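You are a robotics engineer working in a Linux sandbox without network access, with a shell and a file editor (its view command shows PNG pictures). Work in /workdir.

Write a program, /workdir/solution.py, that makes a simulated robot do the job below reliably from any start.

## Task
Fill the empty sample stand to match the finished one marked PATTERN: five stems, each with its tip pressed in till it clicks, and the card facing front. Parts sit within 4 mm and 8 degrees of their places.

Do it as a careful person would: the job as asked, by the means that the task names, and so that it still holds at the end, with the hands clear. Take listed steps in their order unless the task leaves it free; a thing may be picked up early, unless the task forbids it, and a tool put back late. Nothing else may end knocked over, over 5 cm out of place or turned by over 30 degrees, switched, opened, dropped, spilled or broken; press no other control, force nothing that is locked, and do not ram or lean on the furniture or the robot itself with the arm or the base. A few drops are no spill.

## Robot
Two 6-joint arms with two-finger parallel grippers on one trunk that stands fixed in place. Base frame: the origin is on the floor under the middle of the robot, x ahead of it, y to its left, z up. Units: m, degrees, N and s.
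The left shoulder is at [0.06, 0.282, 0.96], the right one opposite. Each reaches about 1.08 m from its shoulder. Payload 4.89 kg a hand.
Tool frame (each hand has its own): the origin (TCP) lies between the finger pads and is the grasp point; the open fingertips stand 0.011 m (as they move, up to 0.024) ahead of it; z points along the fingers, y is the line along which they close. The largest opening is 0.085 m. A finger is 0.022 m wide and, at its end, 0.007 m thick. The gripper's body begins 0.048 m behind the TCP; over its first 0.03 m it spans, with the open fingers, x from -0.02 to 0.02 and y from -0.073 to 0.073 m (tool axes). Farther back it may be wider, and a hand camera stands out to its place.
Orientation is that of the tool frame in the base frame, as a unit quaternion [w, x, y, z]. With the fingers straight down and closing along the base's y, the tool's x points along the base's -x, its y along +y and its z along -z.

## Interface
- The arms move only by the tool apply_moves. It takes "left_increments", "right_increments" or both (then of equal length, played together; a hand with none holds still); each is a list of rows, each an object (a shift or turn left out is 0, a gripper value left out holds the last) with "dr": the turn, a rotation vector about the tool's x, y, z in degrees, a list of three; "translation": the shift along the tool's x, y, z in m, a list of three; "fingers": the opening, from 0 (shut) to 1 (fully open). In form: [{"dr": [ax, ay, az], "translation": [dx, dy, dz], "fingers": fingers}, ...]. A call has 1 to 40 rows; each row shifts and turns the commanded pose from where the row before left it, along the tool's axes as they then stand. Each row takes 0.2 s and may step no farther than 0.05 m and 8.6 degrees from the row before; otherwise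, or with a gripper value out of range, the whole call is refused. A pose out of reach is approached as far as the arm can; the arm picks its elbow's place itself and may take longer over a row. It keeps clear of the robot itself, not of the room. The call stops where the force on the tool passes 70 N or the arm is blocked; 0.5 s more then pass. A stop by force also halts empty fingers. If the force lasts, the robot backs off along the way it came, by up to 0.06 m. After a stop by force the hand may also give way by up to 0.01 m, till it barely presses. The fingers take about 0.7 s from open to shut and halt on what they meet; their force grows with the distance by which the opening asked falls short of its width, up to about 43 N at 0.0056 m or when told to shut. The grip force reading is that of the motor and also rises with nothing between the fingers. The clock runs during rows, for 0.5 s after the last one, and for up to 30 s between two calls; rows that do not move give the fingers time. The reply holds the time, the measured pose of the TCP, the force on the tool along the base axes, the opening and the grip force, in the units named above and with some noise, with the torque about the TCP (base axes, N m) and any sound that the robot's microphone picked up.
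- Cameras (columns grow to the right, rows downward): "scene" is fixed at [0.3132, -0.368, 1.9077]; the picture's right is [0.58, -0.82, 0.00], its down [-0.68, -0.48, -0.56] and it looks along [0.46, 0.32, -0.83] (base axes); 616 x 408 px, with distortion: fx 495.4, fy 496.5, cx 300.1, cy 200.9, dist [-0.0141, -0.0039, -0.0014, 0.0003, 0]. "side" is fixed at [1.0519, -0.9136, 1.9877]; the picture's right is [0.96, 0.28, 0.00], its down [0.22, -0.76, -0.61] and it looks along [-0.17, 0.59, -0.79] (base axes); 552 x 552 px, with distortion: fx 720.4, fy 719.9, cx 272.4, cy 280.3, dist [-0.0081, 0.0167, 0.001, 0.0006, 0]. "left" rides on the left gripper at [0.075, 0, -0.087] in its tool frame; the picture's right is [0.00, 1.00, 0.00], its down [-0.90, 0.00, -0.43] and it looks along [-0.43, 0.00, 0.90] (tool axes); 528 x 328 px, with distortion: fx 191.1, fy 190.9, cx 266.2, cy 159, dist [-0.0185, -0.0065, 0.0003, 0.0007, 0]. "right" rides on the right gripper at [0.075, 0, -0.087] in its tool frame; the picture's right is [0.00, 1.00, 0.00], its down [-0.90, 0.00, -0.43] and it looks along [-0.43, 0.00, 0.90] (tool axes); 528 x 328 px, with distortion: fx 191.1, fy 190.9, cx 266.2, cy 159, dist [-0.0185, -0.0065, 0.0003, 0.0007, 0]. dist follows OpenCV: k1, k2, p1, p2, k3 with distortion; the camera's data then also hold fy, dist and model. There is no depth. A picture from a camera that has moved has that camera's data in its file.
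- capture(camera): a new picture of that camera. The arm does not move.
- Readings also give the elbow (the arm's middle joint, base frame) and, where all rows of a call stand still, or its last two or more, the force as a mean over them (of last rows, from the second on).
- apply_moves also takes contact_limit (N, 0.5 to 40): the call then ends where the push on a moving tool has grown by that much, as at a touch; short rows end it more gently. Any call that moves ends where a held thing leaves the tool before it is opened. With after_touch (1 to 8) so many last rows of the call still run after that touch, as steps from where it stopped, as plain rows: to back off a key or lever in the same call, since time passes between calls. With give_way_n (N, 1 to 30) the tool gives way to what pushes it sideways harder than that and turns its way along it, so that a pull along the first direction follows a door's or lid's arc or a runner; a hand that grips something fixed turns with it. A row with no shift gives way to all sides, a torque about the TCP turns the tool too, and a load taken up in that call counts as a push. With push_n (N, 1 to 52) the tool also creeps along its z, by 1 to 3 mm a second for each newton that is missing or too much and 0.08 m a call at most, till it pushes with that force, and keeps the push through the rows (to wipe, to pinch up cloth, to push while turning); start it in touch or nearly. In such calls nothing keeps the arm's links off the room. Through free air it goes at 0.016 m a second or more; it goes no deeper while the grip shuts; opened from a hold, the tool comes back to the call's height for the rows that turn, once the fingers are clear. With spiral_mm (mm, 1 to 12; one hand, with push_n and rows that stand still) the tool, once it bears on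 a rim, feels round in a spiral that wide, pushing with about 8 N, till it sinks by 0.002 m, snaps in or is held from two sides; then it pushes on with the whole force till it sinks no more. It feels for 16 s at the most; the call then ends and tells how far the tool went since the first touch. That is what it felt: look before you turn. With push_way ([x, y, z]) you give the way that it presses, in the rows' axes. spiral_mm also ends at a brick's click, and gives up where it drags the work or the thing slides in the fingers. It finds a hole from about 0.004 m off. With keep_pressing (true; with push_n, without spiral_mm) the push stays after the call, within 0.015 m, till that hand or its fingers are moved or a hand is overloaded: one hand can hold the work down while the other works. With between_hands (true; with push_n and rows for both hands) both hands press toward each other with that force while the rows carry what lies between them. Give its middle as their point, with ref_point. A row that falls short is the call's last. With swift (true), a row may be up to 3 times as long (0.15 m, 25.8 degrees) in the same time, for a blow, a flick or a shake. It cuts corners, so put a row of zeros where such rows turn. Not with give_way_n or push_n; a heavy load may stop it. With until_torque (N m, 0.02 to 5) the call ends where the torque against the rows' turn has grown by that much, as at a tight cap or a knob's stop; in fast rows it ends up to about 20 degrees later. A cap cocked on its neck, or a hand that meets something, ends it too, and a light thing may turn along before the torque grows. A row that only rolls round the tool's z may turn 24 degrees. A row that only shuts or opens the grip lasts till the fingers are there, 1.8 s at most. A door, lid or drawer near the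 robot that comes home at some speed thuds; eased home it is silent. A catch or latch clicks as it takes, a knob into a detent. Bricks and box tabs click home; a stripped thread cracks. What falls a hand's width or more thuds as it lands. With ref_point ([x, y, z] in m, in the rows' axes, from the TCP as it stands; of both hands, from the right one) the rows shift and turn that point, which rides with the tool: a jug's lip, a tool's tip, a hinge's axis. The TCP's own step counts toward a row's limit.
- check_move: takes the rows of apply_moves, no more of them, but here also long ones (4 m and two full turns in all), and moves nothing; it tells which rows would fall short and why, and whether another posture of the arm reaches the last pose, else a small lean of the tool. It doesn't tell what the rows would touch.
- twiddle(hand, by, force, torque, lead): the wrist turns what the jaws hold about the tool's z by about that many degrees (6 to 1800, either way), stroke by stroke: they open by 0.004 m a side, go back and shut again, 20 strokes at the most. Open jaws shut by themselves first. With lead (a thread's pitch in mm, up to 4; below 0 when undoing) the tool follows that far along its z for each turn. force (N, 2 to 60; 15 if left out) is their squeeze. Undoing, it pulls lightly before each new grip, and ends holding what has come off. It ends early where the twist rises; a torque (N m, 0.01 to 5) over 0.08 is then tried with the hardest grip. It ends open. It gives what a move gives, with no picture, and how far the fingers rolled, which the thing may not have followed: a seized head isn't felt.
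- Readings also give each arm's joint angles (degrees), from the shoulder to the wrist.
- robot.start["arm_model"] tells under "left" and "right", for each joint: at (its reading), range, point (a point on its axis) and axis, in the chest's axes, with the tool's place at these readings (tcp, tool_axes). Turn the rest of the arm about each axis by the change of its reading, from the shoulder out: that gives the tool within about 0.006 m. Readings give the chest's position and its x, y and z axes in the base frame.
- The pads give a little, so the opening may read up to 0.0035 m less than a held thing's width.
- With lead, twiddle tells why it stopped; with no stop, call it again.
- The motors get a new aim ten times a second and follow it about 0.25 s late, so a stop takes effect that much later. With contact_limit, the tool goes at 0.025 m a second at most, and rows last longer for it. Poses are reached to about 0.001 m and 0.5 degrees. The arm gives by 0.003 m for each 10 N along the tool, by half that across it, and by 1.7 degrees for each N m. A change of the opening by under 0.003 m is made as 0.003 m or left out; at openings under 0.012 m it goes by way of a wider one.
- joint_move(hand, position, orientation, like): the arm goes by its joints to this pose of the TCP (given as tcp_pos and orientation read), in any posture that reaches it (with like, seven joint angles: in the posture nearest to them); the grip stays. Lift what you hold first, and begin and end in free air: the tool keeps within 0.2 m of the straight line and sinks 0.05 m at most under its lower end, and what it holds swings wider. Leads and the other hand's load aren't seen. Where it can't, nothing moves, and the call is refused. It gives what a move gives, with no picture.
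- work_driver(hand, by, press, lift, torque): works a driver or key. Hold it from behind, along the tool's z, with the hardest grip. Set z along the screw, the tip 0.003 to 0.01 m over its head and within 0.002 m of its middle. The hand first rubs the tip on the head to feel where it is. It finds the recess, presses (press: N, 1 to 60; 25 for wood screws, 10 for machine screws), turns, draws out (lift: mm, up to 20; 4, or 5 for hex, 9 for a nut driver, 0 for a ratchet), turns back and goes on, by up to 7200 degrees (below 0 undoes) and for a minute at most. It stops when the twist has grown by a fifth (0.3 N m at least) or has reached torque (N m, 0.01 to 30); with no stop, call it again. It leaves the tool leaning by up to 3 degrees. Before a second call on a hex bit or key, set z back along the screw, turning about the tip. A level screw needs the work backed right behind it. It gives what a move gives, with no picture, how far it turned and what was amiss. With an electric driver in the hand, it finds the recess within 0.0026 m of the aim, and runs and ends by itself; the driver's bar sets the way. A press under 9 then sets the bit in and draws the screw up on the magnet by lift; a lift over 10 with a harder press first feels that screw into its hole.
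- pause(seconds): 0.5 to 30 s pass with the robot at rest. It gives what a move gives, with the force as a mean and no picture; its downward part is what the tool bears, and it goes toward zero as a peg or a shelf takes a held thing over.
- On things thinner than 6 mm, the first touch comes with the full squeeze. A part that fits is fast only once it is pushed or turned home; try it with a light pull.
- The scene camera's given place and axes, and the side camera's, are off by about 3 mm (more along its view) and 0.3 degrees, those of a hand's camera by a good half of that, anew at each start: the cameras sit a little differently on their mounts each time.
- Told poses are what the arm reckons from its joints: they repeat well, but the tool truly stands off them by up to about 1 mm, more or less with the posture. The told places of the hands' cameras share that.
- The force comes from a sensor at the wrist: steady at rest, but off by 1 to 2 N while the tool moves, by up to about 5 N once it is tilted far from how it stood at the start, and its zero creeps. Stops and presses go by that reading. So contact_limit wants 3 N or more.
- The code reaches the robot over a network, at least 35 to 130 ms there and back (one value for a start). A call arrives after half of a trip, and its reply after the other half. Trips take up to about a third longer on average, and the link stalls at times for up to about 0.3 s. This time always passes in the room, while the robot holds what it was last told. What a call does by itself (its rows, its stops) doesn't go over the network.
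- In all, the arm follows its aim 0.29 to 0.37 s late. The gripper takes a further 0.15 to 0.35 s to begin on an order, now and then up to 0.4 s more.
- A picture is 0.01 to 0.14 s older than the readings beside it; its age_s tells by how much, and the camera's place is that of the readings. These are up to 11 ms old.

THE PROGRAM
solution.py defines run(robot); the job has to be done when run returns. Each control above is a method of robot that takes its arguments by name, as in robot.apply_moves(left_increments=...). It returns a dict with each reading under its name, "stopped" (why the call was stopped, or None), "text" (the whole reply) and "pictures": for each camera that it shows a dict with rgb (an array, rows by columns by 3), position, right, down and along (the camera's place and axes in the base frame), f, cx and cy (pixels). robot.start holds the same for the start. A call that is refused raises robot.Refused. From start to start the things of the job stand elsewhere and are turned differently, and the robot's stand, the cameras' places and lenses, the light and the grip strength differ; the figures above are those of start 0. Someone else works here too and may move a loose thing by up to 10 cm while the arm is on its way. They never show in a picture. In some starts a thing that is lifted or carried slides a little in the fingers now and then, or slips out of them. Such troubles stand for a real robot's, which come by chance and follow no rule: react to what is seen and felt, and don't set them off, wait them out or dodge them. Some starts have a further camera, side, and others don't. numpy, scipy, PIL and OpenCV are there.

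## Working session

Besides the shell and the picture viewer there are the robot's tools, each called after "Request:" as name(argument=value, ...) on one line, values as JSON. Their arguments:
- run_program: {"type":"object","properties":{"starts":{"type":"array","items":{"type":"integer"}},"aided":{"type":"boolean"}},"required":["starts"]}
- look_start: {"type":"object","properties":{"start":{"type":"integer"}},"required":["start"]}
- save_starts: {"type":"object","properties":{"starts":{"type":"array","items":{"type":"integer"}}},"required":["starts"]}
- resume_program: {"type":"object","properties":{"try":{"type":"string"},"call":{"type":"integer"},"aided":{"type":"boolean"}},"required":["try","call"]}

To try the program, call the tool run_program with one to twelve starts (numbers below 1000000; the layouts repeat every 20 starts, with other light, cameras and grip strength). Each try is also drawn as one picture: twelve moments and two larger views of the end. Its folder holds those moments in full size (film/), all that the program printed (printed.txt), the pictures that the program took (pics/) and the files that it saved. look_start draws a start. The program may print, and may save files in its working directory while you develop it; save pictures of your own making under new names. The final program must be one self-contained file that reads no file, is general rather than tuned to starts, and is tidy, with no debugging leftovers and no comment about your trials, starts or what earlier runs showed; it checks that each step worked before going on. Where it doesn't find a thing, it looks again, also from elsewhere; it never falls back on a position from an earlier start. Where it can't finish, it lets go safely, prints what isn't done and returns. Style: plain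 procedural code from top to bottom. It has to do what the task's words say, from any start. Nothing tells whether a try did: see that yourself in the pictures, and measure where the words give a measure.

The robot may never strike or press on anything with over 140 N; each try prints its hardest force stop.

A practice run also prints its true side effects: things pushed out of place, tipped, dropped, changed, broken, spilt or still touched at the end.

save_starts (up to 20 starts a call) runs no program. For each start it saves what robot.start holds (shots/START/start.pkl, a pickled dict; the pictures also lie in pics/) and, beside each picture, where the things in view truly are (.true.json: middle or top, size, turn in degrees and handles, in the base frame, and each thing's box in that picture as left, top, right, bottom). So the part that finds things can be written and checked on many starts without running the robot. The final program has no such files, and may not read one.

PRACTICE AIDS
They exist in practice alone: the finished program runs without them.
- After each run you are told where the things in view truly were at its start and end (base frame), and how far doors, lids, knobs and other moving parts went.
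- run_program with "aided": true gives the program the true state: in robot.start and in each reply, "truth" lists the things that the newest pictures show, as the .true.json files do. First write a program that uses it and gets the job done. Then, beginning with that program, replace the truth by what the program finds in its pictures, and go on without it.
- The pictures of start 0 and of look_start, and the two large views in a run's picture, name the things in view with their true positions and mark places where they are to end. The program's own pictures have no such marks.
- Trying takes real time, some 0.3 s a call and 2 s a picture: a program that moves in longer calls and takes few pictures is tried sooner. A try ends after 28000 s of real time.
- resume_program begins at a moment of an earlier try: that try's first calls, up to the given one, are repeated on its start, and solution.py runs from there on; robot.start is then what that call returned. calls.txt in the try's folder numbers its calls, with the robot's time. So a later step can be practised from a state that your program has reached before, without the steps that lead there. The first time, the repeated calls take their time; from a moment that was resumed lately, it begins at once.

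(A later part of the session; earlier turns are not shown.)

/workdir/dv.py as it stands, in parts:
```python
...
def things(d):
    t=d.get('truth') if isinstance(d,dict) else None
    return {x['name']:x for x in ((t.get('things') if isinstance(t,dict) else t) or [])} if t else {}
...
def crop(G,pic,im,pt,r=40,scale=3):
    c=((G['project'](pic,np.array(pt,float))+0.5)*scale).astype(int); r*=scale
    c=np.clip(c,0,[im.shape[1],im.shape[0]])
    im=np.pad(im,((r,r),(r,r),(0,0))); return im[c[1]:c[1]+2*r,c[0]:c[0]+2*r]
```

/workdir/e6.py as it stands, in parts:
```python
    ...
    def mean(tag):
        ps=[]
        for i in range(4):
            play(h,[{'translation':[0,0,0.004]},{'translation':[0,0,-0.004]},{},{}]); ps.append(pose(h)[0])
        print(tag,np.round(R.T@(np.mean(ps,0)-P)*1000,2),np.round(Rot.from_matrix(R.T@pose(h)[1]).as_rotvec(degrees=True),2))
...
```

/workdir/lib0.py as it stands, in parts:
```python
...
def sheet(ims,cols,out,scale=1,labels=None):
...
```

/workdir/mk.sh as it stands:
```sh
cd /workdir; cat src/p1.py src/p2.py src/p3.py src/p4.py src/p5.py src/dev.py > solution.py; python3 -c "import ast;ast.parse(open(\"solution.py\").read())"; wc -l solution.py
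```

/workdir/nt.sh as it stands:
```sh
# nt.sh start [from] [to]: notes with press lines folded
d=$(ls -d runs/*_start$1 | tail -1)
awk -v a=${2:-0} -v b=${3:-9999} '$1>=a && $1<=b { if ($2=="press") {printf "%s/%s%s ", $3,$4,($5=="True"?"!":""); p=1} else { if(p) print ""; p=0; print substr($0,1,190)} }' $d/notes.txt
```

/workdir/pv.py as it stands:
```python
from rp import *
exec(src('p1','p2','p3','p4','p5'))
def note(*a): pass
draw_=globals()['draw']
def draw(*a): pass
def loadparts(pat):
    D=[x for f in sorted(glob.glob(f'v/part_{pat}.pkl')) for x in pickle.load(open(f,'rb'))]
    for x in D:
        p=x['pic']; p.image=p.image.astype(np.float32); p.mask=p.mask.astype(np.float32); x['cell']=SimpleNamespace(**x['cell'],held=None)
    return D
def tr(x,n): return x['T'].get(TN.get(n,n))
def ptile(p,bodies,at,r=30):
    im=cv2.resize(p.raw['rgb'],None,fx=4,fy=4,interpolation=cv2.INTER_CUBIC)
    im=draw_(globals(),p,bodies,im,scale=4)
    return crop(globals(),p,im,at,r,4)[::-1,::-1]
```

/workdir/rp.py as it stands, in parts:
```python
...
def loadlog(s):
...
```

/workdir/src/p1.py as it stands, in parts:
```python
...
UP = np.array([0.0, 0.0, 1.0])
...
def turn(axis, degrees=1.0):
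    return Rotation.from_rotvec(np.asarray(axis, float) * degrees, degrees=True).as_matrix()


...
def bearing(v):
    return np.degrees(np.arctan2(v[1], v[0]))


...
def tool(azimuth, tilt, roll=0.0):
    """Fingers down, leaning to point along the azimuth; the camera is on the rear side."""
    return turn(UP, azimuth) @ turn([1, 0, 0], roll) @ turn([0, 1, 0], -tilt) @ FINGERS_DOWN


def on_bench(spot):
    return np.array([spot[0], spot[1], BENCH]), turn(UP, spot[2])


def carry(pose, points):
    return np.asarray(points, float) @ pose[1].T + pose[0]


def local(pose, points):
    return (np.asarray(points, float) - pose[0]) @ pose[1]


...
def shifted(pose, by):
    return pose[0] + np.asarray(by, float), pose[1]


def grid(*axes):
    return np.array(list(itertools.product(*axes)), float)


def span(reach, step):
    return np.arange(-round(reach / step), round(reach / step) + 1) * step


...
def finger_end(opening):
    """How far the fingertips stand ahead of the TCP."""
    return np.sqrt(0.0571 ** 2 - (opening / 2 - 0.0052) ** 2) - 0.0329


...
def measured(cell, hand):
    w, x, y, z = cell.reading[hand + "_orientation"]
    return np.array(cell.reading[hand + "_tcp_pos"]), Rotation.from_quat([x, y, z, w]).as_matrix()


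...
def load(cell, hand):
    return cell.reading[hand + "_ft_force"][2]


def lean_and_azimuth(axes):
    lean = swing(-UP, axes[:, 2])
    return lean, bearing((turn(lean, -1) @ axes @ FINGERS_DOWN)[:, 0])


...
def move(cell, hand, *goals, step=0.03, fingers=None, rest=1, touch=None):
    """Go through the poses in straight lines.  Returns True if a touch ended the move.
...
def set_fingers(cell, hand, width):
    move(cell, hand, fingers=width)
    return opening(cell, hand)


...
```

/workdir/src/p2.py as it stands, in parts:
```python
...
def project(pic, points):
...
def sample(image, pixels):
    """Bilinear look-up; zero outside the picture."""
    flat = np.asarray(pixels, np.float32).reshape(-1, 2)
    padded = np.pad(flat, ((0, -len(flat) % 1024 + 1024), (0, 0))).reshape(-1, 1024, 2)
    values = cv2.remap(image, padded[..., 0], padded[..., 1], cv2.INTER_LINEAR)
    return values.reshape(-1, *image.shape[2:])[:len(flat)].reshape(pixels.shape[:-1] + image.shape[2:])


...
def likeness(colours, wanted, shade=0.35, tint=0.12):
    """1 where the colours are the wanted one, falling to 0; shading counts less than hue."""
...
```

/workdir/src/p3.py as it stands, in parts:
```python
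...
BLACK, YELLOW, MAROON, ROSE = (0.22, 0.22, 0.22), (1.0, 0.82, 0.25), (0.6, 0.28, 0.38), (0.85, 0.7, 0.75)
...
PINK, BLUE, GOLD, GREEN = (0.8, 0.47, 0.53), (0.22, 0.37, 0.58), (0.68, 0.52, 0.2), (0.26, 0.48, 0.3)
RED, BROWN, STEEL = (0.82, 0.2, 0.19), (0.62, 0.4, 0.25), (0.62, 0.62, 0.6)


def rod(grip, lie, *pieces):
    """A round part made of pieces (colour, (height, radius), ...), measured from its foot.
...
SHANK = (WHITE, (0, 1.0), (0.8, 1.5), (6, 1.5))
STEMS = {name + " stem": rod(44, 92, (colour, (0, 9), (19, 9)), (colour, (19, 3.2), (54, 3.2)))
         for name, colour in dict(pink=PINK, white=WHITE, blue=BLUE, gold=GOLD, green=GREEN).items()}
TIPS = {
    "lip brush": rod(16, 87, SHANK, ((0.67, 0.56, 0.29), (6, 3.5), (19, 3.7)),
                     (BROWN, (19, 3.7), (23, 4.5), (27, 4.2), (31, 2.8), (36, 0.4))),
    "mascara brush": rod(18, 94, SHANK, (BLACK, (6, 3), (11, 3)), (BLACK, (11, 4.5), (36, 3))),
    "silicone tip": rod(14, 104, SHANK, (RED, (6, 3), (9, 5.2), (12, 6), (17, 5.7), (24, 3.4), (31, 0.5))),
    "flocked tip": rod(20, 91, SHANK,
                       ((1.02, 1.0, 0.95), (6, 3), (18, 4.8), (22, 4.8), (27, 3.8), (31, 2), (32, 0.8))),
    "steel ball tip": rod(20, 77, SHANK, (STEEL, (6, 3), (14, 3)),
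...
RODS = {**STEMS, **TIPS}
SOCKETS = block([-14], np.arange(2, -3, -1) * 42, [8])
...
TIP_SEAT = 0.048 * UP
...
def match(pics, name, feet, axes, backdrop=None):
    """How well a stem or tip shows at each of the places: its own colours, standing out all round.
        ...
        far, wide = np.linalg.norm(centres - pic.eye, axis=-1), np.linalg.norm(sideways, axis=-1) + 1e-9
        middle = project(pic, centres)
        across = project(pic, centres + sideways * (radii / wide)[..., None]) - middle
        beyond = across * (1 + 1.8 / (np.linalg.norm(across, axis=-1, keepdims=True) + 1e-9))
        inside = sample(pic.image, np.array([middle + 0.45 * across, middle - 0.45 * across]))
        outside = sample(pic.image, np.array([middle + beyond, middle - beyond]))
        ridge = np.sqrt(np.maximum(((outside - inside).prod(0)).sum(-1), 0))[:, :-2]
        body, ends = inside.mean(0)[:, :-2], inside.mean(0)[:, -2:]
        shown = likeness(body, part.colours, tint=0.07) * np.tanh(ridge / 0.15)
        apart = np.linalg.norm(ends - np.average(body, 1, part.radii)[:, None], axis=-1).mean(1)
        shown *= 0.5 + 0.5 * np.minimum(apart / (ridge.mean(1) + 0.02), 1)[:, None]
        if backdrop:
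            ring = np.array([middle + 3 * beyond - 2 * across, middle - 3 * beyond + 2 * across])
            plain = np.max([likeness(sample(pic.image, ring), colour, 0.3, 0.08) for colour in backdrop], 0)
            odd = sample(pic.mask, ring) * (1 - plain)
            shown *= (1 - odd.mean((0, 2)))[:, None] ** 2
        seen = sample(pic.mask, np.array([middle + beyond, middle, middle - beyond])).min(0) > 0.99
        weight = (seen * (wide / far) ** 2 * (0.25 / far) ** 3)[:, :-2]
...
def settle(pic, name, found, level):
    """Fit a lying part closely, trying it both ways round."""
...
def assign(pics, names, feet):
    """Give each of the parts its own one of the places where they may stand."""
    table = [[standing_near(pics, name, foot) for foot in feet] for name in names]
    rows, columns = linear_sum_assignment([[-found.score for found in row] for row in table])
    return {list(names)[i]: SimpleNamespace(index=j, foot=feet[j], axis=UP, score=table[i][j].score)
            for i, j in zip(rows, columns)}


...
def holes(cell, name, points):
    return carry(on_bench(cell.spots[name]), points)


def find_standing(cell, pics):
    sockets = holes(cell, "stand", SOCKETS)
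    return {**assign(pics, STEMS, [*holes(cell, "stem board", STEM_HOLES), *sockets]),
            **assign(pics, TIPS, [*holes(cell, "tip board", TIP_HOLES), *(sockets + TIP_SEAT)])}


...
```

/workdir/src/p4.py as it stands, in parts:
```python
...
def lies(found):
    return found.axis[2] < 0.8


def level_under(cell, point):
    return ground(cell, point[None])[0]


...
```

```bash
cd /workdir; cat > t22.py <<'E'
from pv import *
np.set_printoptions(precision=2)
C={}
def inner(pic,name,foot,axis):
    part=RODS[name]; c=foot+part.heights[:,None]*axis; s=np.cross(axis,c-pic.eye); s/=np.linalg.norm(s,axis=1)[:,None]
    return np.mean([sample(pic.image,project(pic,c+k*s*part.radii[:,None])) for k in(-.45,.45)],0)
for x in loadparts('020_*'):
    if x['kind']!='hover': continue
    name=x['name']; old=x['cell'].parts[name]; pic=x['pic']
    if name not in STEMS: continue
    col=inner(pic,name,old.foot,UP); h=RODS[name].heights
    C.setdefault(name,[]).append(np.r_[np.median(col[(h>0.007)&(h<0.012)],0),np.median(col[(h>0.016)&(h<0.020)],0),np.median(col[(h>0.03)&(h<h[-1]-0.003)],0)])
for k,v in sorted(C.items()): print(k,RODS[k].colours[7],np.mean(v,0),np.std(v,0)[[0,3,6]])
d=pickle.load(open('v/cell100.pkl','rb')); print(type(d),len(d),d[0].__dict__.keys(),len(d[1]),list(d[2])); 
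E
python3 t22.py; cat t15.py | head -40
```

```text
blue stem [0.22 0.37 0.58] [0.26 0.4  0.57 0.08 0.19 0.34 0.25 0.38 0.55] [0.01 0.02 0.04]
gold stem [0.68 0.52 0.2 ] [0.65 0.52 0.26 0.37 0.27 0.08 0.62 0.5  0.25] [0.02 0.03 0.03]
green stem [0.26 0.48 0.3 ] [0.36 0.54 0.37 0.18 0.32 0.2  0.28 0.48 0.3 ] [0.17 0.2  0.03]
pink stem [0.8  0.47 0.53] [0.72 0.49 0.51 0.42 0.23 0.27 0.68 0.46 0.49] [0.02 0.03 0.04]
white stem [0.85 0.83 0.77] [0.77 0.77 0.71 0.48 0.48 0.45 0.76 0.75 0.71] [0.02 0.03 0.02]
<class 'tuple'> 3 dict_keys(['area', 'spots', 'card_in', 'reading', 'mounts', 'lens_shift', 'white', 'placed']) 4 ['empty sample stand', 'header card', 'pink sample stem', 'white sample stem', 'blue sample stem', 'gold sample stem', 'green sample stem', 'mascara brush', 'silicone tip', 'large flocked tip', 'steel ball tip', 'lip brush', 'stem board', 'flocked tip', 'tip board', 'pattern stand', 'tip tray', 'finished wand', 'parts tray', 'right press trigger', 'applicator wand', 'staking pin']
from rp import *
for s,upto in ((123,275),(122,170)):
    out={'left':[],'right':[]}
    def patch(G):
        pc=G['picture']
        def f(cell,hand,raw):
            pic=pc(cell,hand,raw)
            pts=G['grid'](np.arange(*cell.area[:2],0.005),np.arange(*cell.area[2:],0.005),[0.75]); pts=pts[G['ground'](cell,pts)==0.75]
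            cov=[b for n,sp in cell.spots.items() for b in G['bodies_of'](cell,n,sp)]
            m=pic.mask*G['open_view'](pic,cov); px=G['project'](pic,pts); ok=G['sample'](m,px)>0.99
            c=G['sample'](raw['rgb'].astype(np.float32),px)[ok].mean(1)
            out[hand].append('%d:%d/%d(%d)m%d'%(len(G['REC'].log)-1,cell.white[hand].mean(),np.percentile(c,68) if len(c) else 0,len(c),raw['rgb'].mean()))
            return pic
        G['picture']=f
    replay(s,upto,patch=patch)
    for h in out: print(h,' '.join(out[h][:8]+out[h][8::2]))
```

```bash
cd /workdir; python3 - <<'E'
import re
s=open('src/p3.py').read()
s=s.replace('''RED, BROWN, STEEL = (0.82, 0.2, 0.19), (0.62, 0.4, 0.25), (0.62, 0.62, 0.6)
''','''RED, BROWN, BRASS = (0.62, 0.16, 0.15), (0.4, 0.26, 0.18), (0.53, 0.43, 0.19)
STEEL, FLOCK, SOOT = (0.5, 0.51, 0.51), (0.72, 0.72, 0.69), (0.11, 0.11, 0.11)
''')
s=s.replace('((0.67, 0.56, 0.29), (6, 3.5), (19, 3.7))','(BRASS, (6, 3.5), (19, 3.7))')
s=s.replace('(BLACK, (6, 3), (11, 3)), (BLACK, (11, 4.5), (36, 3))','(SOOT, (6, 3), (11, 3)), (SOOT, (11, 4.5), (36, 3))')
s=s.replace('''rod(20, 91, SHANK,
                       ((1.02, 1.0, 0.95), (6, 3),''','''rod(20, 91, SHANK, (FLOCK, (6, 3),''')
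s=s.replace('''        shown = likeness(body, part.colours, tint=0.07) * np.tanh(ridge / 0.15)
''','''        lit = 1 + 0.35 * np.maximum(np.cross(axes, sideways)[:, :-2, 2:] / wide[:, :-2, None], 0)
        shown = likeness(body, lit * part.colours, tint=0.07) * np.tanh(ridge / 0.15)
''')
open('src/p3.py','w').write(s)
E
cat > t23.py <<'E'
from pv import *
np.set_printoptions(precision=2)
if len(sys.argv)>1: exec(open('src_old3/p3.py').read())
C={}
for x in loadparts('020_*'):
    if x['kind']!='hover': continue
    name=x['name']; old=x['cell'].parts[name]; pic=x['pic']; lev=level_under(x['cell'],old.foot)
    if lies(old):
        f=settle(pic,name,old,lev); g=settle(pic,name,SimpleNamespace(foot=old.foot+0.025*np.cross(UP,old.axis),axis=old.axis),lev); r=[f.score,g.score,f.sharp,g.sharp]
    else:
        ax=turn(UP,bearing(old.foot-pic.eye)); shifts=grid(span(0.003, 0.001), span(0.006, 0.0005), [0])@ax.T
        r=[match([pic],name,old.foot+shifts,UP).max(),max(match([pic],name,old.foot+shifts+ax@d,UP).max() for d in ([0,0.021,0],[0,-0.021,0],[-0.03,0.02,0])),0,0]
    C.setdefault((name,bool(lies(old))),[]).append(r)
for k,v in sorted(C.items()): print(k,len(v),'min',np.min(v,0)[[0,2]],'mean',np.mean(v,0)[[0,2]],'false max',np.max(v,0)[[1,3]])
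E
python3 t23.py; cat > t24.py <<'E'
from pv import *
np.set_printoptions(precision=2)
if len(sys.argv)>1: exec(open('src_old3/p3.py').read())
C={}
for s in range(100,120):
    cell,pics,T=pickle.load(open(f'v/cell{s}.pkl','rb')); cell.parts={}
    if s==100: print(len(pics))
    for name,f in find_standing(cell,pics).items():
        t=T[TN.get(name,name)]; ok=t['tilt']<20 and np.linalg.norm(np.array(t['centre'][:2])-f.foot[:2])<0.008
        C.setdefault((name,t['tilt']<20,bool(ok)),[]).append(f.score)
    sockets = holes(cell, "pattern", SOCKETS)
    for name,f in {**assign(pics, STEMS, sockets), **assign(pics, TIPS, sockets + TIP_SEAT)}.items(): C.setdefault(('pat '+name,f.index),[]).append(f.score)
for k,v in sorted(C.items()): print(k,len(v),np.array([min(v),np.mean(v),max(v)]))
E
python3 t24.py
```

```text
('blue stem', False) 8 min [0.65 0.  ] mean [0.71 0.  ] false max [0. 0.]
('flocked tip', False) 7 min [0.53 0.  ] mean [0.6 0. ] false max [0.12 0.  ]
('gold stem', False) 8 min [0.62 0.  ] mean [0.65 0.  ] false max [0.08 0.  ]
('green stem', False) 9 min [0.26 0.  ] mean [0.67 0.  ] false max [0.01 0.  ]
('lip brush', True) 8 min [0.74 0.98] mean [0.79 1.06] false max [0.01 0.16]
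('mascara brush', True) 15 min [0.32 0.99] mean [0.64 1.06] false max [0.12 0.47]
('pink stem', False) 8 min [0.59 0.  ] mean [0.67 0.  ] false max [0.04 0.  ]
('silicone tip', False) 1 min [0.75 0.  ] mean [0.75 0.  ] false max [0.04 0.  ]
('silicone tip', True) 6 min [0.78 1.04] mean [0.82 1.06] false max [0.01 0.46]
('steel ball tip', False) 5 min [0.61 0.  ] mean [0.64 0.  ] false max [0.13 0.  ]
('white stem', False) 8 min [0.69 0.  ] mean [0.73 0.  ] false max [0.54 0.  ]
4
('blue stem', True, True) 20 [0.35 0.51 0.63]
('flocked tip', False, False) 1 [0.18 0.18 0.18]
('flocked tip', True, True) 19 [0.5  0.6  0.72]
('gold stem', True, True) 20 [0.27 0.44 0.63]
('green stem', True, True) 20 [0.26 0.48 0.65]
('lip brush', False, False) 20 [0.02 0.03 0.04]
('mascara brush', False, False) 20 [0.05 0.16 0.28]
('pat blue stem', np.int64(2)) 20 [0.36 0.52 0.63]
('pat flocked tip', np.int64(2)) 20 [0.66 0.74 0.83]
('pat gold stem', np.int64(3)) 20 [0.33 0.45 0.54]
('pat green stem', np.int64(4)) 20 [0.37 0.52 0.66]
('pat lip brush', np.int64(4)) 20 [0.4  0.53 0.69]
('pat mascara brush', np.int64(0)) 20 [0.25 0.44 0.71]
('pat pink stem', np.int64(0)) 20 [0.31 0.45 0.54]
('pat silicone tip', np.int64(1)) 20 [0.66 0.74 0.83]
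('pat steel ball tip', np.int64(3)) 20 [0.33 0.47 0.57]
('pat white stem', np.int64(1)) 20 [0.33 0.51 0.63]
('pink stem', True, True) 20 [0.26 0.49 0.62]
('silicone tip', False, False) 14 [0.02 0.03 0.05]
('silicone tip', True, True) 6 [0.55 0.7  0.76]
('steel ball tip', True, True) 20 [0.43 0.54 0.63]
('white stem', True, False) 1 [0.01 0.01 0.01]
('white stem', True, True) 19 [0.43 0.62 0.73]
```

```bash
cd /workdir; sh nt.sh 120 315 340; python3 - <<'E'
from pv import *
L=loadlog('runs/020_start120')
for i in range(316,328):
    n,k,r=L[i]; T=things(r)
    print(i,n,r['right_tcp_pos'],r['right_ft_force'],r['right_opening'],r.get('stopped'),[(a,T[a]['centre'],T[a]['yaw'],T[a]['tilt']) for a in('flocked tip','large flocked tip','tip board') if a in T])
for s in range(20):
    cell,pics,T=pickle.load(open(f'v/cell{100+s}.pkl','rb')); b=T['tip board']; o=[]
    for n in TIPS:
        t=T[TN.get(n,n)]
        if t['tilt']<20: o.append((n[:3],t['tilt'],np.round(local(on_bench((*b['centre'][:2],b['yaw']+90)),t['centre'])*1000).astype(int).tolist()))
    print(s,b['centre'][:2],b['yaw']+90,'card',T['header card']['yaw']+90,o)
E
```

```text
317 sight flocked tip 0.284 [3.1 -0.870 0.000]
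320 pick flocked tip right False -0.669
321 width 0.010
326 goal flocked tip 0.001 0.190 [0.719 -0.134 0.075] [0.068 -0.065 -0.000] [0.232 0.109 0.257]
326 SETBACK the place for the flocked tip is no longer where it was
326 END real 304.1 cpu 35.0 sim 659.6
316 apply_moves [0.8177, -0.4641, 0.8299] [-2.2, -0.7, -0.1] 0.0503 None [('large flocked tip', [0.828, -0.464, 0.775], 118.0, 5), ('tip board', [0.866, -0.38, 0.765], -90.0, 0)]Traceback (most recent call last):
  File "<stdin>", line 5, in <module>
KeyError: 'right_tcp_pos'
```

```bash
cd /workdir; python3 - <<'E'
from pv import *
L=loadlog('runs/020_start120')
for i in range(318,327):
    n,k,r=L[i]; T=things(r)
    print(i,n,r.get('right_tcp_pos'),r.get('right_ft_force'),r.get('right_opening'),[(T[a]['centre'],T[a]['yaw'],T[a]['tilt']) for a in('large flocked tip','tip board') if a in T])
for s in range(20):
    cell,pics,T=pickle.load(open(f'v/cell{100+s}.pkl','rb')); b=T['tip board']; o=[]
    for n in TIPS:
        t=T[TN.get(n,n)]
        if t['tilt']<20: o.append('%s %d %s'%(n[:3],t['tilt'],np.round(local(on_bench((*b['centre'][:2],b['yaw']+90)),t['centre'])*1000).astype(int).tolist()))
    print(s,b['centre'][:2],b['yaw']+90,'card',T['header card']['yaw']+90,*o)
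E
```

```text
318 apply_moves [0.8207, -0.4635, 0.8303] [-2.1, -0.6, -0.1] 0.0243 [([0.828, -0.464, 0.775], 118.0, 5), ([0.866, -0.38, 0.765], -90.0, 0)]
319 apply_moves [0.8213, -0.4641, 0.7987] [-1.8, -1.0, 0.2] 0.0243 [([0.828, -0.464, 0.775], 118.0, 5), ([0.866, -0.38, 0.765], -90.0, 0)]
320 apply_moves [0.8212, -0.4638, 0.7906] [-1.9, -1.0, 0.0] 0.0243 [([0.828, -0.464, 0.775], 118.0, 5), ([0.866, -0.38, 0.765], -90.0, 0)]
321 apply_moves [0.8213, -0.4635, 0.7906] [-1.4, 0.6, 0.4] 0.0097 [([0.828, -0.463, 0.775], 112.0, 2), ([0.866, -0.38, 0.765], -90.0, 0)]
322 apply_moves [0.8211, -0.4638, 0.8156] [-2.2, -1.6, -3.9] 0.0097 [([0.828, -0.464, 0.799], 111.0, 2), ([0.864, -0.381, 0.779], -89.0, 7)]
323 apply_moves [0.8349, -0.1207, 0.8913] [-2.0, -1.3, -2.6] 0.0104 [([0.836, -0.118, 0.875], 100.0, 33), ([0.89, -0.066, 0.824], -110.0, 29)]
324 apply_moves [0.8352, -0.1209, 0.8911] [-3.5, -1.1, -3.1] 0.0104 [([0.834, -0.121, 0.872], 94.0, 28), ([0.891, -0.072, 0.82], -112.0, 28)]
325 capture None None None [([0.834, -0.121, 0.872], 94.0, 28), ([0.891, -0.072, 0.82], -112.0, 28)]
326 capture None None None [([0.834, -0.121, 0.872], 94.0, 28), ([0.891, -0.072, 0.82], -112.0, 28)]
0 [0.866, -0.38] 0.0 card 0.0 flo 4 [-38, -84, 25] ste 0 [-35, 0, 21]
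1 [0.867, -0.28] -1.0 card -1.0 flo 0 [-34, -42, 24] ste 0 [-35, 0, 21]
2 [0.666, -0.28] 0.0 card 0.0 sil 0 [-35, -84, 23] flo 0 [-35, -42, 24] ste 0 [-35, 0, 21]
3 [0.764, -0.211] 4.0 card 4.0 flo 0 [-35, -42, 24] ste 0 [-35, 0, 21]
4 [0.866, -0.23] 0.0 card 0.0 flo 0 [-35, -42, 24] ste 0 [-35, 0, 21]
5 [0.866, -0.38] 0.0 card 0.0 flo 0 [-35, -42, 24] ste 0 [-35, 0, 21]
6 [0.866, -0.23] 0.0 card 0.0 sil 0 [-35, -84, 23] flo 0 [-35, -42, 24] ste 0 [-35, 0, 21]
7 [0.666, -0.18] 0.0 card 0.0 flo 0 [-35, -42, 24] ste 0 [-35, 0, 21]
8 [0.814, -0.233] 1.0 card 1.0 sil 0 [-34, -84, 23] flo 0 [-35, -42, 24] ste 0 [-35, 0, 21]
9 [0.766, -0.28] 0.0 card 0.0 ste 0 [-35, 0, 21]
10 [0.717, -0.351] 4.0 card 4.0 flo 0 [-35, -42, 24] ste 0 [-35, 0, 21]
11 [0.859, -0.243] 3.0 card 3.0 sil 0 [-35, -84, 23] flo 0 [-35, -42, 24] ste 0 [-35, 0, 21]
12 [0.761, -0.346] 7.0 card 7.0 sil 0 [-35, -84, 23] flo 0 [-34, -42, 24] ste 0 [-34, 0, 21]
13 [0.766, -0.38] 0.0 card 0.0 flo 0 [-35, -42, 24] ste 0 [-35, 0, 21]
14 [0.814, -0.167] -9.0 card -9.0 flo 0 [-35, -41, 24] ste 0 [-35, 1, 21]
15 [0.666, -0.33] 0.0 card 0.0 flo 0 [-35, -42, 24] ste 0 [-35, 0, 21]
16 [0.816, -0.33] 0.0 card 0.0 flo 0 [-35, -42, 24] ste 0 [-35, 0, 21]
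17 [0.813, -0.236] 3.0 card 3.0 flo 0 [-35, -42, 24] ste 0 [-35, 0, 21]
18 [0.862, -0.37] 0.0 card 0.0 flo 0 [-35, -42, 24] ste 0 [-35, -1, 21]
19 [0.758, -0.324] -2.0 card -2.0 sil 0 [-35, -84, 23] flo 0 [-35, -42, 24] ste 0 [-35, 0, 21]
```

```bash
cd /workdir; cat > w0.py <<'E'

def run(robot):
    cell = SimpleNamespace(robot=robot, reading=robot.start, aim={}, held=None, clicked=False)
    h="right"; cell.aim[h]=measured(cell,h); home=cell.aim[h]
    def rep(tag):
        t=cell.reading.get('truth'); T={x['name']:x for x in (t.get('things') if isinstance(t,dict) else t)}
        print(tag,np.round((measured(cell,h)[0]-home[0])*1000,1),cell.reading['right_ft_force'],[(T[a]['centre'],T[a]['yaw'],T[a]['tilt']) for a in('large flocked tip','tip board') if a in T])
    c=np.array([0.828,-0.4635,0.761])
    def about(rot,dz=0): 
        R=turn(rot); return c+R@(home[0]-c)+dz*UP,R@home[1]
    move(cell,h,home,rest=3); rep('rest')
    for dz in (1,2,3,5):
        move(cell,h,shifted(home,dz*0.001*UP),rest=3); rep('up%d'%dz)
    for k in range(4):
        move(cell,h,about([0,0,20],0.005),about([0,0,-20],0.005),about([0,0,0],0.005),rest=3); rep('twist')
    for dz in (8,12):
        move(cell,h,shifted(home,dz*0.001*UP),rest=3); rep('up%d'%dz)
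E
cat src/p1.py w0.py > solution.py
```

```text
(no output)
```

Request:
resume_program(try="020_start120", call=321, aided=true)

```text
start 120: the program crashed; ended at 670 s after 8 calls; force stops 0; side effects: none; picture: runs/021_start120/film.png
truly, at the start (base frame, m): empty sample stand middle [0.857, -0.108, 0.765], turned -82.0 degrees; header card middle [0.906, -0.38, 0.808], turned -90.0 degrees; pink sample stem middle [0.748, 0.11, 0.784], turned -94.0 degrees; white sample stem middle [0.758, 0.248, 0.784], turned -94.0 degrees; blue sample stem middle [0.744, 0.064, 0.784], turned -94.0 degrees; gold sample stem middle [0.755, 0.202, 0.784], turned -94.0 degrees; green sample stem middle [0.751, 0.156, 0.784], turned -94.0 degrees; mascara brush middle [0.938, -0.151, 0.754], turned 152.0 degrees; silicone tip middle [0.759, -0.403, 0.756], turned -20.0 degrees; large flocked tip middle [0.828, -0.464, 0.775], turned 118.0 degrees; steel ball tip middle [0.831, -0.38, 0.771], turned -90.0 degrees; lip brush middle [0.769, -0.099, 0.754], turned -172.0 degrees; stem board middle [0.751, 0.156, 0.756], turned -94.0 degrees; pattern stand middle [0.901, 0.186, 0.803], turned -89.0 degrees; tip board middle [0.866, -0.38, 0.765], turned -90.0 degrees; flocked tip middle [0.754, 0.507, 0.757], turned -71.0 degrees
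truly, at the end (base frame, m): empty sample stand middle [0.857, -0.107, 0.765], turned -82.0 degrees; header card middle [0.915, -0.425, 0.808], turned -118.0 degrees; pink sample stem middle [0.831, -0.026, 0.785], turned -130.0 degrees; white sample stem middle [0.837, -0.068, 0.785], turned -101.0 degrees; blue sample stem middle [0.844, -0.109, 0.785], turned -101.0 degrees; gold sample stem middle [0.85, -0.151, 0.785], turned -125.0 degrees; green sample stem middle [0.856, -0.193, 0.785], turned -102.0 degrees; mascara brush middle [0.831, -0.026, 0.824], turned 172.0 degrees; silicone tip middle [0.837, -0.068, 0.821], turned -121.0 degrees; large flocked tip middle [0.808, -0.461, 0.774], turned 90.0 degrees; steel ball tip middle [0.85, -0.39, 0.771], turned -116.0 degrees; lip brush middle [0.769, -0.099, 0.754], turned -172.0 degrees; tip board middle [0.88, -0.406, 0.765], turned -118.0 degrees; finished wand middle [1.052, -0.398, 0.763], turned 94.0 degrees; finished wand middle [1.053, -0.365, 0.763], turned 90.0 degrees; parts tray middle [1.055, -0.402, 0.767], turned -94.0 degrees
truly, parts that move: right press trigger slides from 0 (shut) to 3 (open) mm: -0 at the start, -0 to -0 on the way, -0 at the end; staking pin slides from 0 (shut) to 6 (open) mm: -0 at the start, -0 to -0 on the way, -0 at the end
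rest [-0.1 -0.1  0. ] [-1.5, 1.0, 0.8] [([0.828, -0.464, 0.775], 112.0, 2), ([0.866, -0.38, 0.765], -90.0, 0)]
up1 [ 0.6 -0.2  1.3] [-1.5, -0.9, 0.0] [([0.828, -0.464, 0.776], 112.0, 1), ([0.866, -0.381, 0.766], -90.0, 0)]
up2 [-0.1 -0.6  2.3] [-1.5, -1.7, -3.7] [([0.828, -0.464, 0.777], 112.0, 1), ([0.866, -0.381, 0.766], -90.0, 1)]
up3 [ 0.2 -0.2  3.3] [-1.9, -1.5, -3.2] [([0.828, -0.464, 0.778], 112.0, 1), ([0.866, -0.381, 0.767], -90.0, 1)]
up5 [ 0.5 -0.5  5.3] [-1.5, -0.5, -3.5] [([0.828, -0.464, 0.78], 112.0, 1), ([0.866, -0.381, 0.768], -90.0, 1)]
twist [-0.3 -0.6  5.9] [-1.4, -0.6, -3.3] [([0.825, -0.464, 0.775], 95.0, 0), ([0.891, -0.401, 0.765], -112.0, 0)]
twist [-0.2 -0.5  5.4] [-0.9, -1.3, -0.4] [([0.82, -0.464, 0.774], 92.0, 1), ([0.889, -0.404, 0.765], -114.0, 0)]
Traceback (most recent call last):
  File "solution.py", line 306, in run
    move(cell,h,about([0,0,20],0.005),about([0,0,-20],0.005),about([0,0,0],0.005),rest=3); rep('twist')
    ~~~~^^^^^^^^^^^^^^^^^^^^^^^^^^^^^^^^^^^^^^^^^^^^^^^^^^^^^^^^^^^^^^^^^^^^^^^^^^^^^^^^^
  File "solution.py", line 263, in move
    raise Setback(f"the {hand} hand's move was cut short: {cell.reading['stopped']}")
<run_path>.Setback: the right hand's move was cut short: stopped in row 15 (right hand): the held thing left the tool; the commanded pose is now the measured one
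```

```bash
cd /workdir; python3 - <<'E'
from pv import *
ims=[]
for s in ('120','125'):
    x=[x for x in loadparts('020_'+s) if x['kind']=='hover' and x['name']=='flocked tip'][0]; p=x['pic']; f=x['cell'].parts['flocked tip'].foot
    im=cv2.resize(p.raw['rgb'],None,fx=8,fy=8,interpolation=cv2.INTER_CUBIC)
    ims.append(crop(globals(),p,im,f+0.012*UP,40,8)[::-1,::-1])
sheet(ims,2,'v/a.png',1)
E
```

```text
(no output)
```

View /workdir/v/a.png

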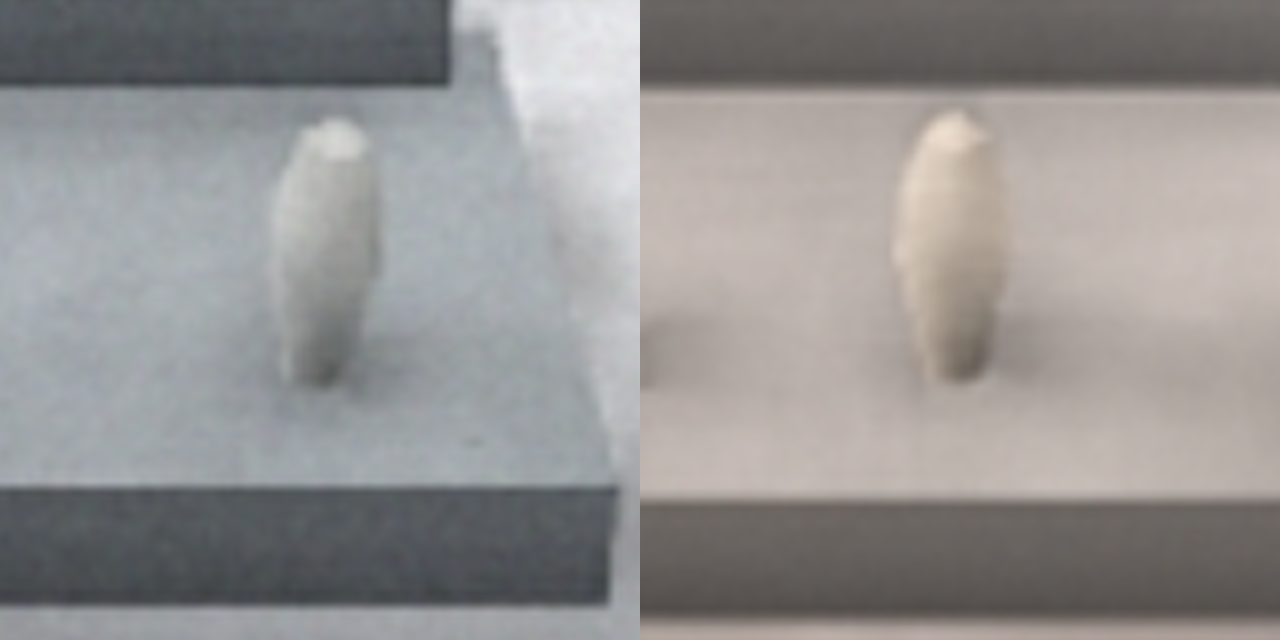

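```bash
cd /workdir; cat > w0.py <<'E'

def run(robot):
    cell = SimpleNamespace(robot=robot, reading=robot.start, aim={}, held=None, clicked=False)
    h="right"; cell.aim[h]=measured(cell,h); home=cell.aim[h]
    def rep(tag):
        t=cell.reading.get('truth'); T={x['name']:x for x in (t.get('things') if isinstance(t,dict) else t)}
        a,b=T['large flocked tip'],T['tip board']
        print(tag,cell.reading['right_ft_force'],cell.reading['right_wrist_torque'],cell.reading['right_opening'],np.round(local(on_bench((*b['centre'][:2],b['yaw']+90)),a['centre'])*1000,1),a['yaw'],a['tilt'],b['centre'],b['yaw'],b['tilt'])
    set_fingers(cell,h,0.024)
    corner=np.array([0.011,0,finger_end(0.01)])
    at=np.array([0.828-0.016,-0.464,0.764])
    def pose(t,dz,dx=0): return at+[dx,0,dz]-tool(0,t)@corner,tool(0,t)
    move(cell,h,pose(40,0.01),pose(3,0.008)); rep('over')
    move(cell,h,pose(3,-0.005),step=0.002,touch=3.5); rep('touch')
    at[2]=carry(measured(cell,h),corner)[2]; print(at)
    move(cell,h,pose(3,0.0005)); set_fingers(cell,h,0); rep('shut')
    for t in range(3,45,5):
        u=np.radians(t)
        try: move(cell,h,pose(t,-0.001,0.016-(0.016*np.cos(u)-0.014*np.sin(u))),rest=2)
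        except Setback as e: print(e)
        rep('tilt%d'%t)
    try: move(cell,h,shifted(cell.aim[h],0.008*UP),step=0.002,rest=2)
    except Setback as e: print(e)
    rep('up')
E
cat src/p1.py w0.py > solution.py
```

```text
(no output)
```

Request:
resume_program(try="020_start120", call=321, aided=true)

```text
start 120: the program ran to its end; ended at 669 s after 15 calls; force stops 0; side effects: none; picture: runs/022_start120/film.png
truly, at the start (base frame, m): empty sample stand middle [0.857, -0.108, 0.765], turned -82.0 degrees; header card middle [0.906, -0.38, 0.808], turned -90.0 degrees; pink sample stem middle [0.748, 0.11, 0.784], turned -94.0 degrees; white sample stem middle [0.758, 0.248, 0.784], turned -94.0 degrees; blue sample stem middle [0.744, 0.064, 0.784], turned -94.0 degrees; gold sample stem middle [0.755, 0.202, 0.784], turned -94.0 degrees; green sample stem middle [0.751, 0.156, 0.784], turned -94.0 degrees; mascara brush middle [0.938, -0.151, 0.754], turned 152.0 degrees; silicone tip middle [0.759, -0.403, 0.756], turned -20.0 degrees; large flocked tip middle [0.828, -0.464, 0.775], turned 118.0 degrees; steel ball tip middle [0.831, -0.38, 0.771], turned -90.0 degrees; lip brush middle [0.769, -0.099, 0.754], turned -172.0 degrees; stem board middle [0.751, 0.156, 0.756], turned -94.0 degrees; pattern stand middle [0.901, 0.186, 0.803], turned -89.0 degrees; tip board middle [0.866, -0.38, 0.765], turned -90.0 degrees; flocked tip middle [0.754, 0.507, 0.757], turned -71.0 degrees
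truly, at the end (base frame, m): empty sample stand middle [0.857, -0.107, 0.765], turned -82.0 degrees; header card middle [0.907, -0.38, 0.808], turned -90.0 degrees; pink sample stem middle [0.831, -0.026, 0.785], turned -130.0 degrees; white sample stem middle [0.837, -0.068, 0.785], turned -101.0 degrees; blue sample stem middle [0.844, -0.109, 0.785], turned -101.0 degrees; gold sample stem middle [0.85, -0.151, 0.785], turned -125.0 degrees; green sample stem middle [0.856, -0.193, 0.785], turned -102.0 degrees; mascara brush middle [0.831, -0.026, 0.824], turned 172.0 degrees; silicone tip middle [0.837, -0.068, 0.821], turned -121.0 degrees; large flocked tip middle [0.849, -0.477, 0.769], turned 125.0 degrees; steel ball tip middle [0.832, -0.381, 0.771], turned -89.0 degrees; lip brush middle [0.769, -0.099, 0.754], turned -172.0 degrees; tip board middle [0.867, -0.38, 0.765], turned -89.0 degrees; finished wand middle [1.047, -0.397, 0.763], turned 96.0 degrees; finished wand middle [1.047, -0.364, 0.763], turned 92.0 degrees; parts tray middle [1.05, -0.4, 0.767], turned -92.0 degrees
over [-0.2, 0.9, 0.2] [-0.12, -0.06, 0.0] 0.0239 [ -18. -100.   19.] 102.0 91 [0.866, -0.38, 0.765] -90.0 0
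touch [0.8, 0.6, 0.8] [-0.06, 0.05, 0.01] 0.0239 [-19. -97.  19.] 124.0 91 [0.866, -0.38, 0.765] -90.0 0
[ 0.812     -0.464      0.7640229]
shut [0.5, -0.1, 0.4] [0.02, 0.06, 0.03] 0.0 [-19. -97.  19.] 124.0 91 [0.866, -0.38, 0.765] -90.0 0
tilt3 [-0.1, 0.7, 3.2] [-0.07, -0.03, 0.03] 0.0 [-19. -97.  19.] 124.0 91 [0.866, -0.38, 0.765] -90.0 0
tilt8 [0.3, -0.2, 1.3] [0.02, 0.12, 0.02] 0.0 [-19. -97.  19.] 125.0 91 [0.866, -0.38, 0.765] -90.0 0
tilt13 [-1.1, 0.6, 2.1] [-0.06, -0.06, 0.0] 0.0 [-19. -97.  19.] 125.0 91 [0.867, -0.38, 0.765] -90.0 0
tilt18 [-1.1, 0.2, 1.7] [-0.07, -0.23, -0.02] 0.0 [-19. -97.  19.] 125.0 91 [0.867, -0.38, 0.765] -90.0 0
tilt23 [-0.5, 0.1, 2.7] [0.0, -0.1, 0.0] 0.0 [-19. -97.  19.] 125.0 91 [0.867, -0.38, 0.765] -90.0 0
tilt28 [-2.7, -0.1, 2.7] [0.14, -0.14, 0.06] 0.0 [-19. -97.  19.] 125.0 91 [0.867, -0.38, 0.765] -90.0 0
tilt33 [-3.4, 1.0, 4.7] [0.06, -0.14, 0.03] 0.0 [-19. -97.  19.] 125.0 91 [0.867, -0.38, 0.765] -90.0 0
tilt38 [-2.8, -1.3, 3.7] [0.03, -0.12, 0.03] 0.0 [-19.7 -96.7  19. ] 125.0 91 [0.867, -0.38, 0.765] -89.0 0
tilt43 [-4.0, -0.7, 3.3] [0.09, -0.23, 0.08] 0.0 [-19.7 -96.7  19. ] 125.0 91 [0.867, -0.38, 0.765] -89.0 0
up [-2.1, -1.1, -0.7] [0.14, -0.31, 0.1] 0.0 [-19.7 -96.7  19. ] 125.0 91 [0.867, -0.38, 0.765] -89.0 0
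```

```bash
cd /workdir; cat > w0.py <<'E'

def run(robot):
    cell = SimpleNamespace(robot=robot, reading=robot.start, aim={}, held=None, clicked=False)
    h="right"; cell.aim[h]=measured(cell,h); home=cell.aim[h]
    def rep(tag):
        t=cell.reading.get('truth'); T={x['name']:x for x in (t.get('things') if isinstance(t,dict) else t)}
        a,b=T['large flocked tip'],T['tip board']
        print(tag,cell.reading['right_ft_force'],cell.reading['right_opening'],cell.reading.get('heard'),np.round(local(on_bench((*b['centre'][:2],b['yaw']+90)),a['centre'])*1000,1),a['yaw'],a['tilt'],b['centre'],b['yaw'],b['tilt'])
    print(lean_and_azimuth(home[1]))
    robot.capture(camera='right')
    set_fingers(cell,h,0.024); rep('open')
    move(cell,h,rest=5); rep('wait')
    robot.capture(camera='right')
    corner=np.array([0.011,0,finger_end(0.01)])
    at=np.array([0.828-0.016,-0.464,0.764])
    def pose(t,dz,dx=0): return at+[dx,0,dz]-tool(0,t)@corner,tool(0,t)
    move(cell,h,pose(40,0.01)); rep('a')
    for t in (30,20,10,3): move(cell,h,pose(t,0.008)); rep(t)
E
cat src/p1.py w0.py > solution.py
```

```text
(no output)
```

Request:
resume_program(try="020_start120", call=321, aided=true)

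```text
start 120: the program ran to its end; ended at 657 s after 9 calls; force stops 0; side effects: none; picture: runs/023_start120/film.png
truly, at the start (base frame, m): empty sample stand middle [0.857, -0.108, 0.765], turned -82.0 degrees; header card middle [0.906, -0.38, 0.808], turned -90.0 degrees; pink sample stem middle [0.748, 0.11, 0.784], turned -94.0 degrees; white sample stem middle [0.758, 0.248, 0.784], turned -94.0 degrees; blue sample stem middle [0.744, 0.064, 0.784], turned -94.0 degrees; gold sample stem middle [0.755, 0.202, 0.784], turned -94.0 degrees; green sample stem middle [0.751, 0.156, 0.784], turned -94.0 degrees; mascara brush middle [0.938, -0.151, 0.754], turned 152.0 degrees; silicone tip middle [0.759, -0.403, 0.756], turned -20.0 degrees; large flocked tip middle [0.828, -0.464, 0.775], turned 118.0 degrees; steel ball tip middle [0.831, -0.38, 0.771], turned -90.0 degrees; lip brush middle [0.769, -0.099, 0.754], turned -172.0 degrees; stem board middle [0.751, 0.156, 0.756], turned -94.0 degrees; pattern stand middle [0.901, 0.186, 0.803], turned -89.0 degrees; tip board middle [0.866, -0.38, 0.765], turned -90.0 degrees; flocked tip middle [0.754, 0.507, 0.757], turned -71.0 degrees
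truly, at the end (base frame, m): empty sample stand middle [0.857, -0.107, 0.765], turned -82.0 degrees; header card middle [0.906, -0.38, 0.808], turned -90.0 degrees; pink sample stem middle [0.831, -0.026, 0.785], turned -130.0 degrees; white sample stem middle [0.837, -0.068, 0.785], turned -101.0 degrees; blue sample stem middle [0.844, -0.109, 0.785], turned -101.0 degrees; gold sample stem middle [0.85, -0.151, 0.785], turned -125.0 degrees; green sample stem middle [0.856, -0.193, 0.785], turned -102.0 degrees; mascara brush middle [0.831, -0.026, 0.824], turned 172.0 degrees; silicone tip middle [0.837, -0.068, 0.821], turned -121.0 degrees; large flocked tip middle [0.823, -0.461, 0.774], turned 109.0 degrees; steel ball tip middle [0.831, -0.38, 0.771], turned -90.0 degrees; lip brush middle [0.769, -0.099, 0.754], turned -172.0 degrees; tip board middle [0.866, -0.38, 0.765], turned -90.0 degrees; finished wand middle [1.047, -0.397, 0.763], turned 96.0 degrees; finished wand middle [1.047, -0.364, 0.763], turned 92.0 degrees; parts tray middle [1.05, -0.4, 0.767], turned -92.0 degrees
(array([  0.35083262, -39.87797422,   0.        ]), np.float64(-4.056180904573688e-18))
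open [-1.6, -0.7, 0.5] 0.0239 None [-43. -81.  24.] 108.0 7 [0.866, -0.38, 0.765] -90.0 0
wait [-2.2, -0.7, 0.1] 0.0239 None [-44. -81.  24.] 109.0 8 [0.866, -0.38, 0.765] -90.0 0
a [-1.7, -0.8, -0.1] 0.0239 None [-44. -81.  24.] 108.0 7 [0.866, -0.38, 0.765] -90.0 0
30 [-1.4, -0.5, -0.5] 0.0239 None [-44. -81.  24.] 107.0 7 [0.866, -0.38, 0.765] -90.0 0
20 [-1.5, -0.6, 0.0] 0.0239 None [-43. -81.  24.] 109.0 7 [0.866, -0.38, 0.765] -90.0 0
10 [-0.9, 1.0, 0.1] 0.0239 None [-43. -81.  24.] 109.0 7 [0.866, -0.38, 0.765] -90.0 0
3 [-0.3, 0.8, -0.5] 0.0239 None [-43. -81.  24.] 109.0 7 [0.866, -0.38, 0.765] -90.0 0
```

```bash
cd /workdir; cat > w0.py <<'E'

def run(robot):
    cell = SimpleNamespace(robot=robot, reading=robot.start, aim={}, held=None, clicked=False)
    h="right"; cell.aim[h]=measured(cell,h); home=cell.aim[h]
    def rep(tag):
        t=cell.reading.get('truth'); T={x['name']:x for x in (t.get('things') if isinstance(t,dict) else t)}
        a,b=T['large flocked tip'],T['tip board']
        print(tag,cell.reading['right_ft_force'],cell.reading['right_opening'],np.round(local(on_bench((*b['centre'][:2],b['yaw']+90)),a['centre'])*1000),a['tilt'],b['centre'],b['yaw'],b['tilt']); return a
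    set_fingers(cell,h,0.024); rep('open')
    corner=np.array([0.011,0,finger_end(0.01)])
    at=np.array([0.828-0.016,-0.464,0.764])
    def pose(t,dz,dx=0): return at+[dx,0,dz]-tool(0,t)@corner,tool(0,t)
    move(cell,h,pose(40,0.01)); rep('a')
    for t in (30,20,10,3): move(cell,h,pose(t,0.008)); a=rep(t)
    at[:2]=np.array(a['centre'][:2])-[0.016,0]
    move(cell,h,pose(3,0.004))
    move(cell,h,pose(3,-0.005),step=0.002,touch=3.5); rep('touch')
    at[2]=carry(measured(cell,h),corner)[2]
    move(cell,h,pose(3,0.0005)); set_fingers(cell,h,0); rep('shut')
    for t in range(3,45,8):
        u=np.radians(t)
        try: move(cell,h,pose(t,-0.001,0.016-(0.016*np.cos(u)-0.014*np.sin(u))),rest=2)
        except Setback as e: print(e)
        rep('tilt%d'%t)
    try: move(cell,h,shifted(cell.aim[h],0.008*UP),step=0.002,rest=2)
    except Setback as e: print(e)
    rep('up')
E
cat src/p1.py w0.py > solution.py
```

```text
(no output)
```

Request:
resume_program(try="020_start120", call=321, aided=true)

```text
start 120: the program ran to its end; ended at 670 s after 17 calls; force stops 0; side effects: head flock is still touched; picture: runs/024_start120/film.png
truly, at the start (base frame, m): empty sample stand middle [0.857, -0.108, 0.765], turned -82.0 degrees; header card middle [0.906, -0.38, 0.808], turned -90.0 degrees; pink sample stem middle [0.748, 0.11, 0.784], turned -94.0 degrees; white sample stem middle [0.758, 0.248, 0.784], turned -94.0 degrees; blue sample stem middle [0.744, 0.064, 0.784], turned -94.0 degrees; gold sample stem middle [0.755, 0.202, 0.784], turned -94.0 degrees; green sample stem middle [0.751, 0.156, 0.784], turned -94.0 degrees; mascara brush middle [0.938, -0.151, 0.754], turned 152.0 degrees; silicone tip middle [0.759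, -0.403, 0.756], turned -20.0 degrees; large flocked tip middle [0.828, -0.464, 0.775], turned 118.0 degrees; steel ball tip middle [0.831, -0.38, 0.771], turned -90.0 degrees; lip brush middle [0.769, -0.099, 0.754], turned -172.0 degrees; stem board middle [0.751, 0.156, 0.756], turned -94.0 degrees; pattern stand middle [0.901, 0.186, 0.803], turned -89.0 degrees; tip board middle [0.866, -0.38, 0.765], turned -90.0 degrees; flocked tip middle [0.754, 0.507, 0.757], turned -71.0 degrees
truly, at the end (base frame, m): empty sample stand middle [0.857, -0.107, 0.765], turned -82.0 degrees; header card middle [0.906, -0.38, 0.808], turned -90.0 degrees; pink sample stem middle [0.831, -0.026, 0.785], turned -130.0 degrees; white sample stem middle [0.837, -0.068, 0.785], turned -101.0 degrees; blue sample stem middle [0.844, -0.109, 0.785], turned -101.0 degrees; gold sample stem middle [0.85, -0.151, 0.785], turned -125.0 degrees; green sample stem middle [0.856, -0.193, 0.785], turned -102.0 degrees; mascara brush middle [0.831, -0.026, 0.824], turned 172.0 degrees; silicone tip middle [0.837, -0.068, 0.821], turned -121.0 degrees; large flocked tip middle [0.855, -0.48, 0.785], turned 74.0 degrees; steel ball tip middle [0.831, -0.381, 0.771], turned -90.0 degrees; lip brush middle [0.769, -0.099, 0.754], turned -172.0 degrees; tip board middle [0.866, -0.381, 0.765], turned -90.0 degrees; finished wand middle [1.047, -0.397, 0.763], turned 96.0 degrees; finished wand middle [1.047, -0.364, 0.763], turned 92.0 degrees; parts tray middle [1.05, -0.4, 0.767], turned -92.0 degrees
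open [-1.8, -0.6, 0.1] 0.0239 [-12. -97.  25.] 125 [0.866, -0.38, 0.765] -90.0 0
a [-1.7, -0.2, -0.2] 0.0239 [ -18. -100.   19.] 91 [0.866, -0.38, 0.765] -90.0 0
30 [-2.2, -0.5, 0.5] 0.0239 [ -18. -100.   19.] 91 [0.866, -0.38, 0.765] -90.0 0
20 [-0.8, 0.3, 0.0] 0.0239 [ -18. -100.   19.] 91 [0.866, -0.38, 0.765] -90.0 0
10 [-0.9, 0.3, 0.2] 0.0239 [ -18. -100.   19.] 91 [0.866, -0.38, 0.765] -90.0 0
3 [-0.3, 0.8, 0.3] 0.0239 [ -18. -100.   19.] 91 [0.866, -0.38, 0.765] -90.0 0
touch [-0.7, 0.1, 0.3] 0.0239 [ -18. -100.   19.] 91 [0.866, -0.38, 0.765] -90.0 0
shut [-0.2, 1.7, 1.1] 0.0097 [-17. -99.  19.] 91 [0.866, -0.381, 0.765] -90.0 0
tilt3 [-0.9, 1.6, 5.1] 0.0097 [-17. -99.  19.] 91 [0.866, -0.381, 0.765] -90.0 0
tilt11 [-0.8, 0.6, 3.3] 0.0097 [ -15. -100.   21.] 83 [0.866, -0.381, 0.765] -90.0 0
tilt19 [-0.2, -0.7, 3.7] 0.0097 [-14. -99.  23.] 75 [0.866, -0.381, 0.765] -90.0 0
tilt27 [-1.4, 0.5, 2.9] 0.0097 [-13. -99.  25.] 67 [0.866, -0.381, 0.765] -90.0 0
tilt35 [-3.1, 0.1, 3.0] 0.0097 [-12. -99.  27.] 59 [0.866, -0.381, 0.765] -90.0 0
tilt43 [-4.0, 0.1, 4.6] 0.0097 [-11. -99.  28.] 51 [0.866, -0.381, 0.765] -90.0 0
up [-2.9, -0.6, 0.0] 0.0097 [-11. -99.  35.] 51 [0.866, -0.381, 0.765] -90.0 0
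```

```bash
cd /workdir; python3 - <<'E'
s=open('w0.py').read()
s=s.replace("    set_fingers(cell,h,0.024); rep('open')\n","    robot.capture(camera='right')\n    set_fingers(cell,h,0.024); move(cell,h,rest=5); rep('wait'); robot.capture(camera='right')\n")
s=s.replace("; rep('a')","").replace("a=rep(t)","\n    a=rep(t)").replace("pose(t,0.008)); \n","pose(t,0.008))\n")
open('w0.py','w').write(s)
E
cat src/p1.py w0.py > solution.py; python3 -c "import ast;ast.parse(open('solution.py').read())"
```

```text
(no output)
```

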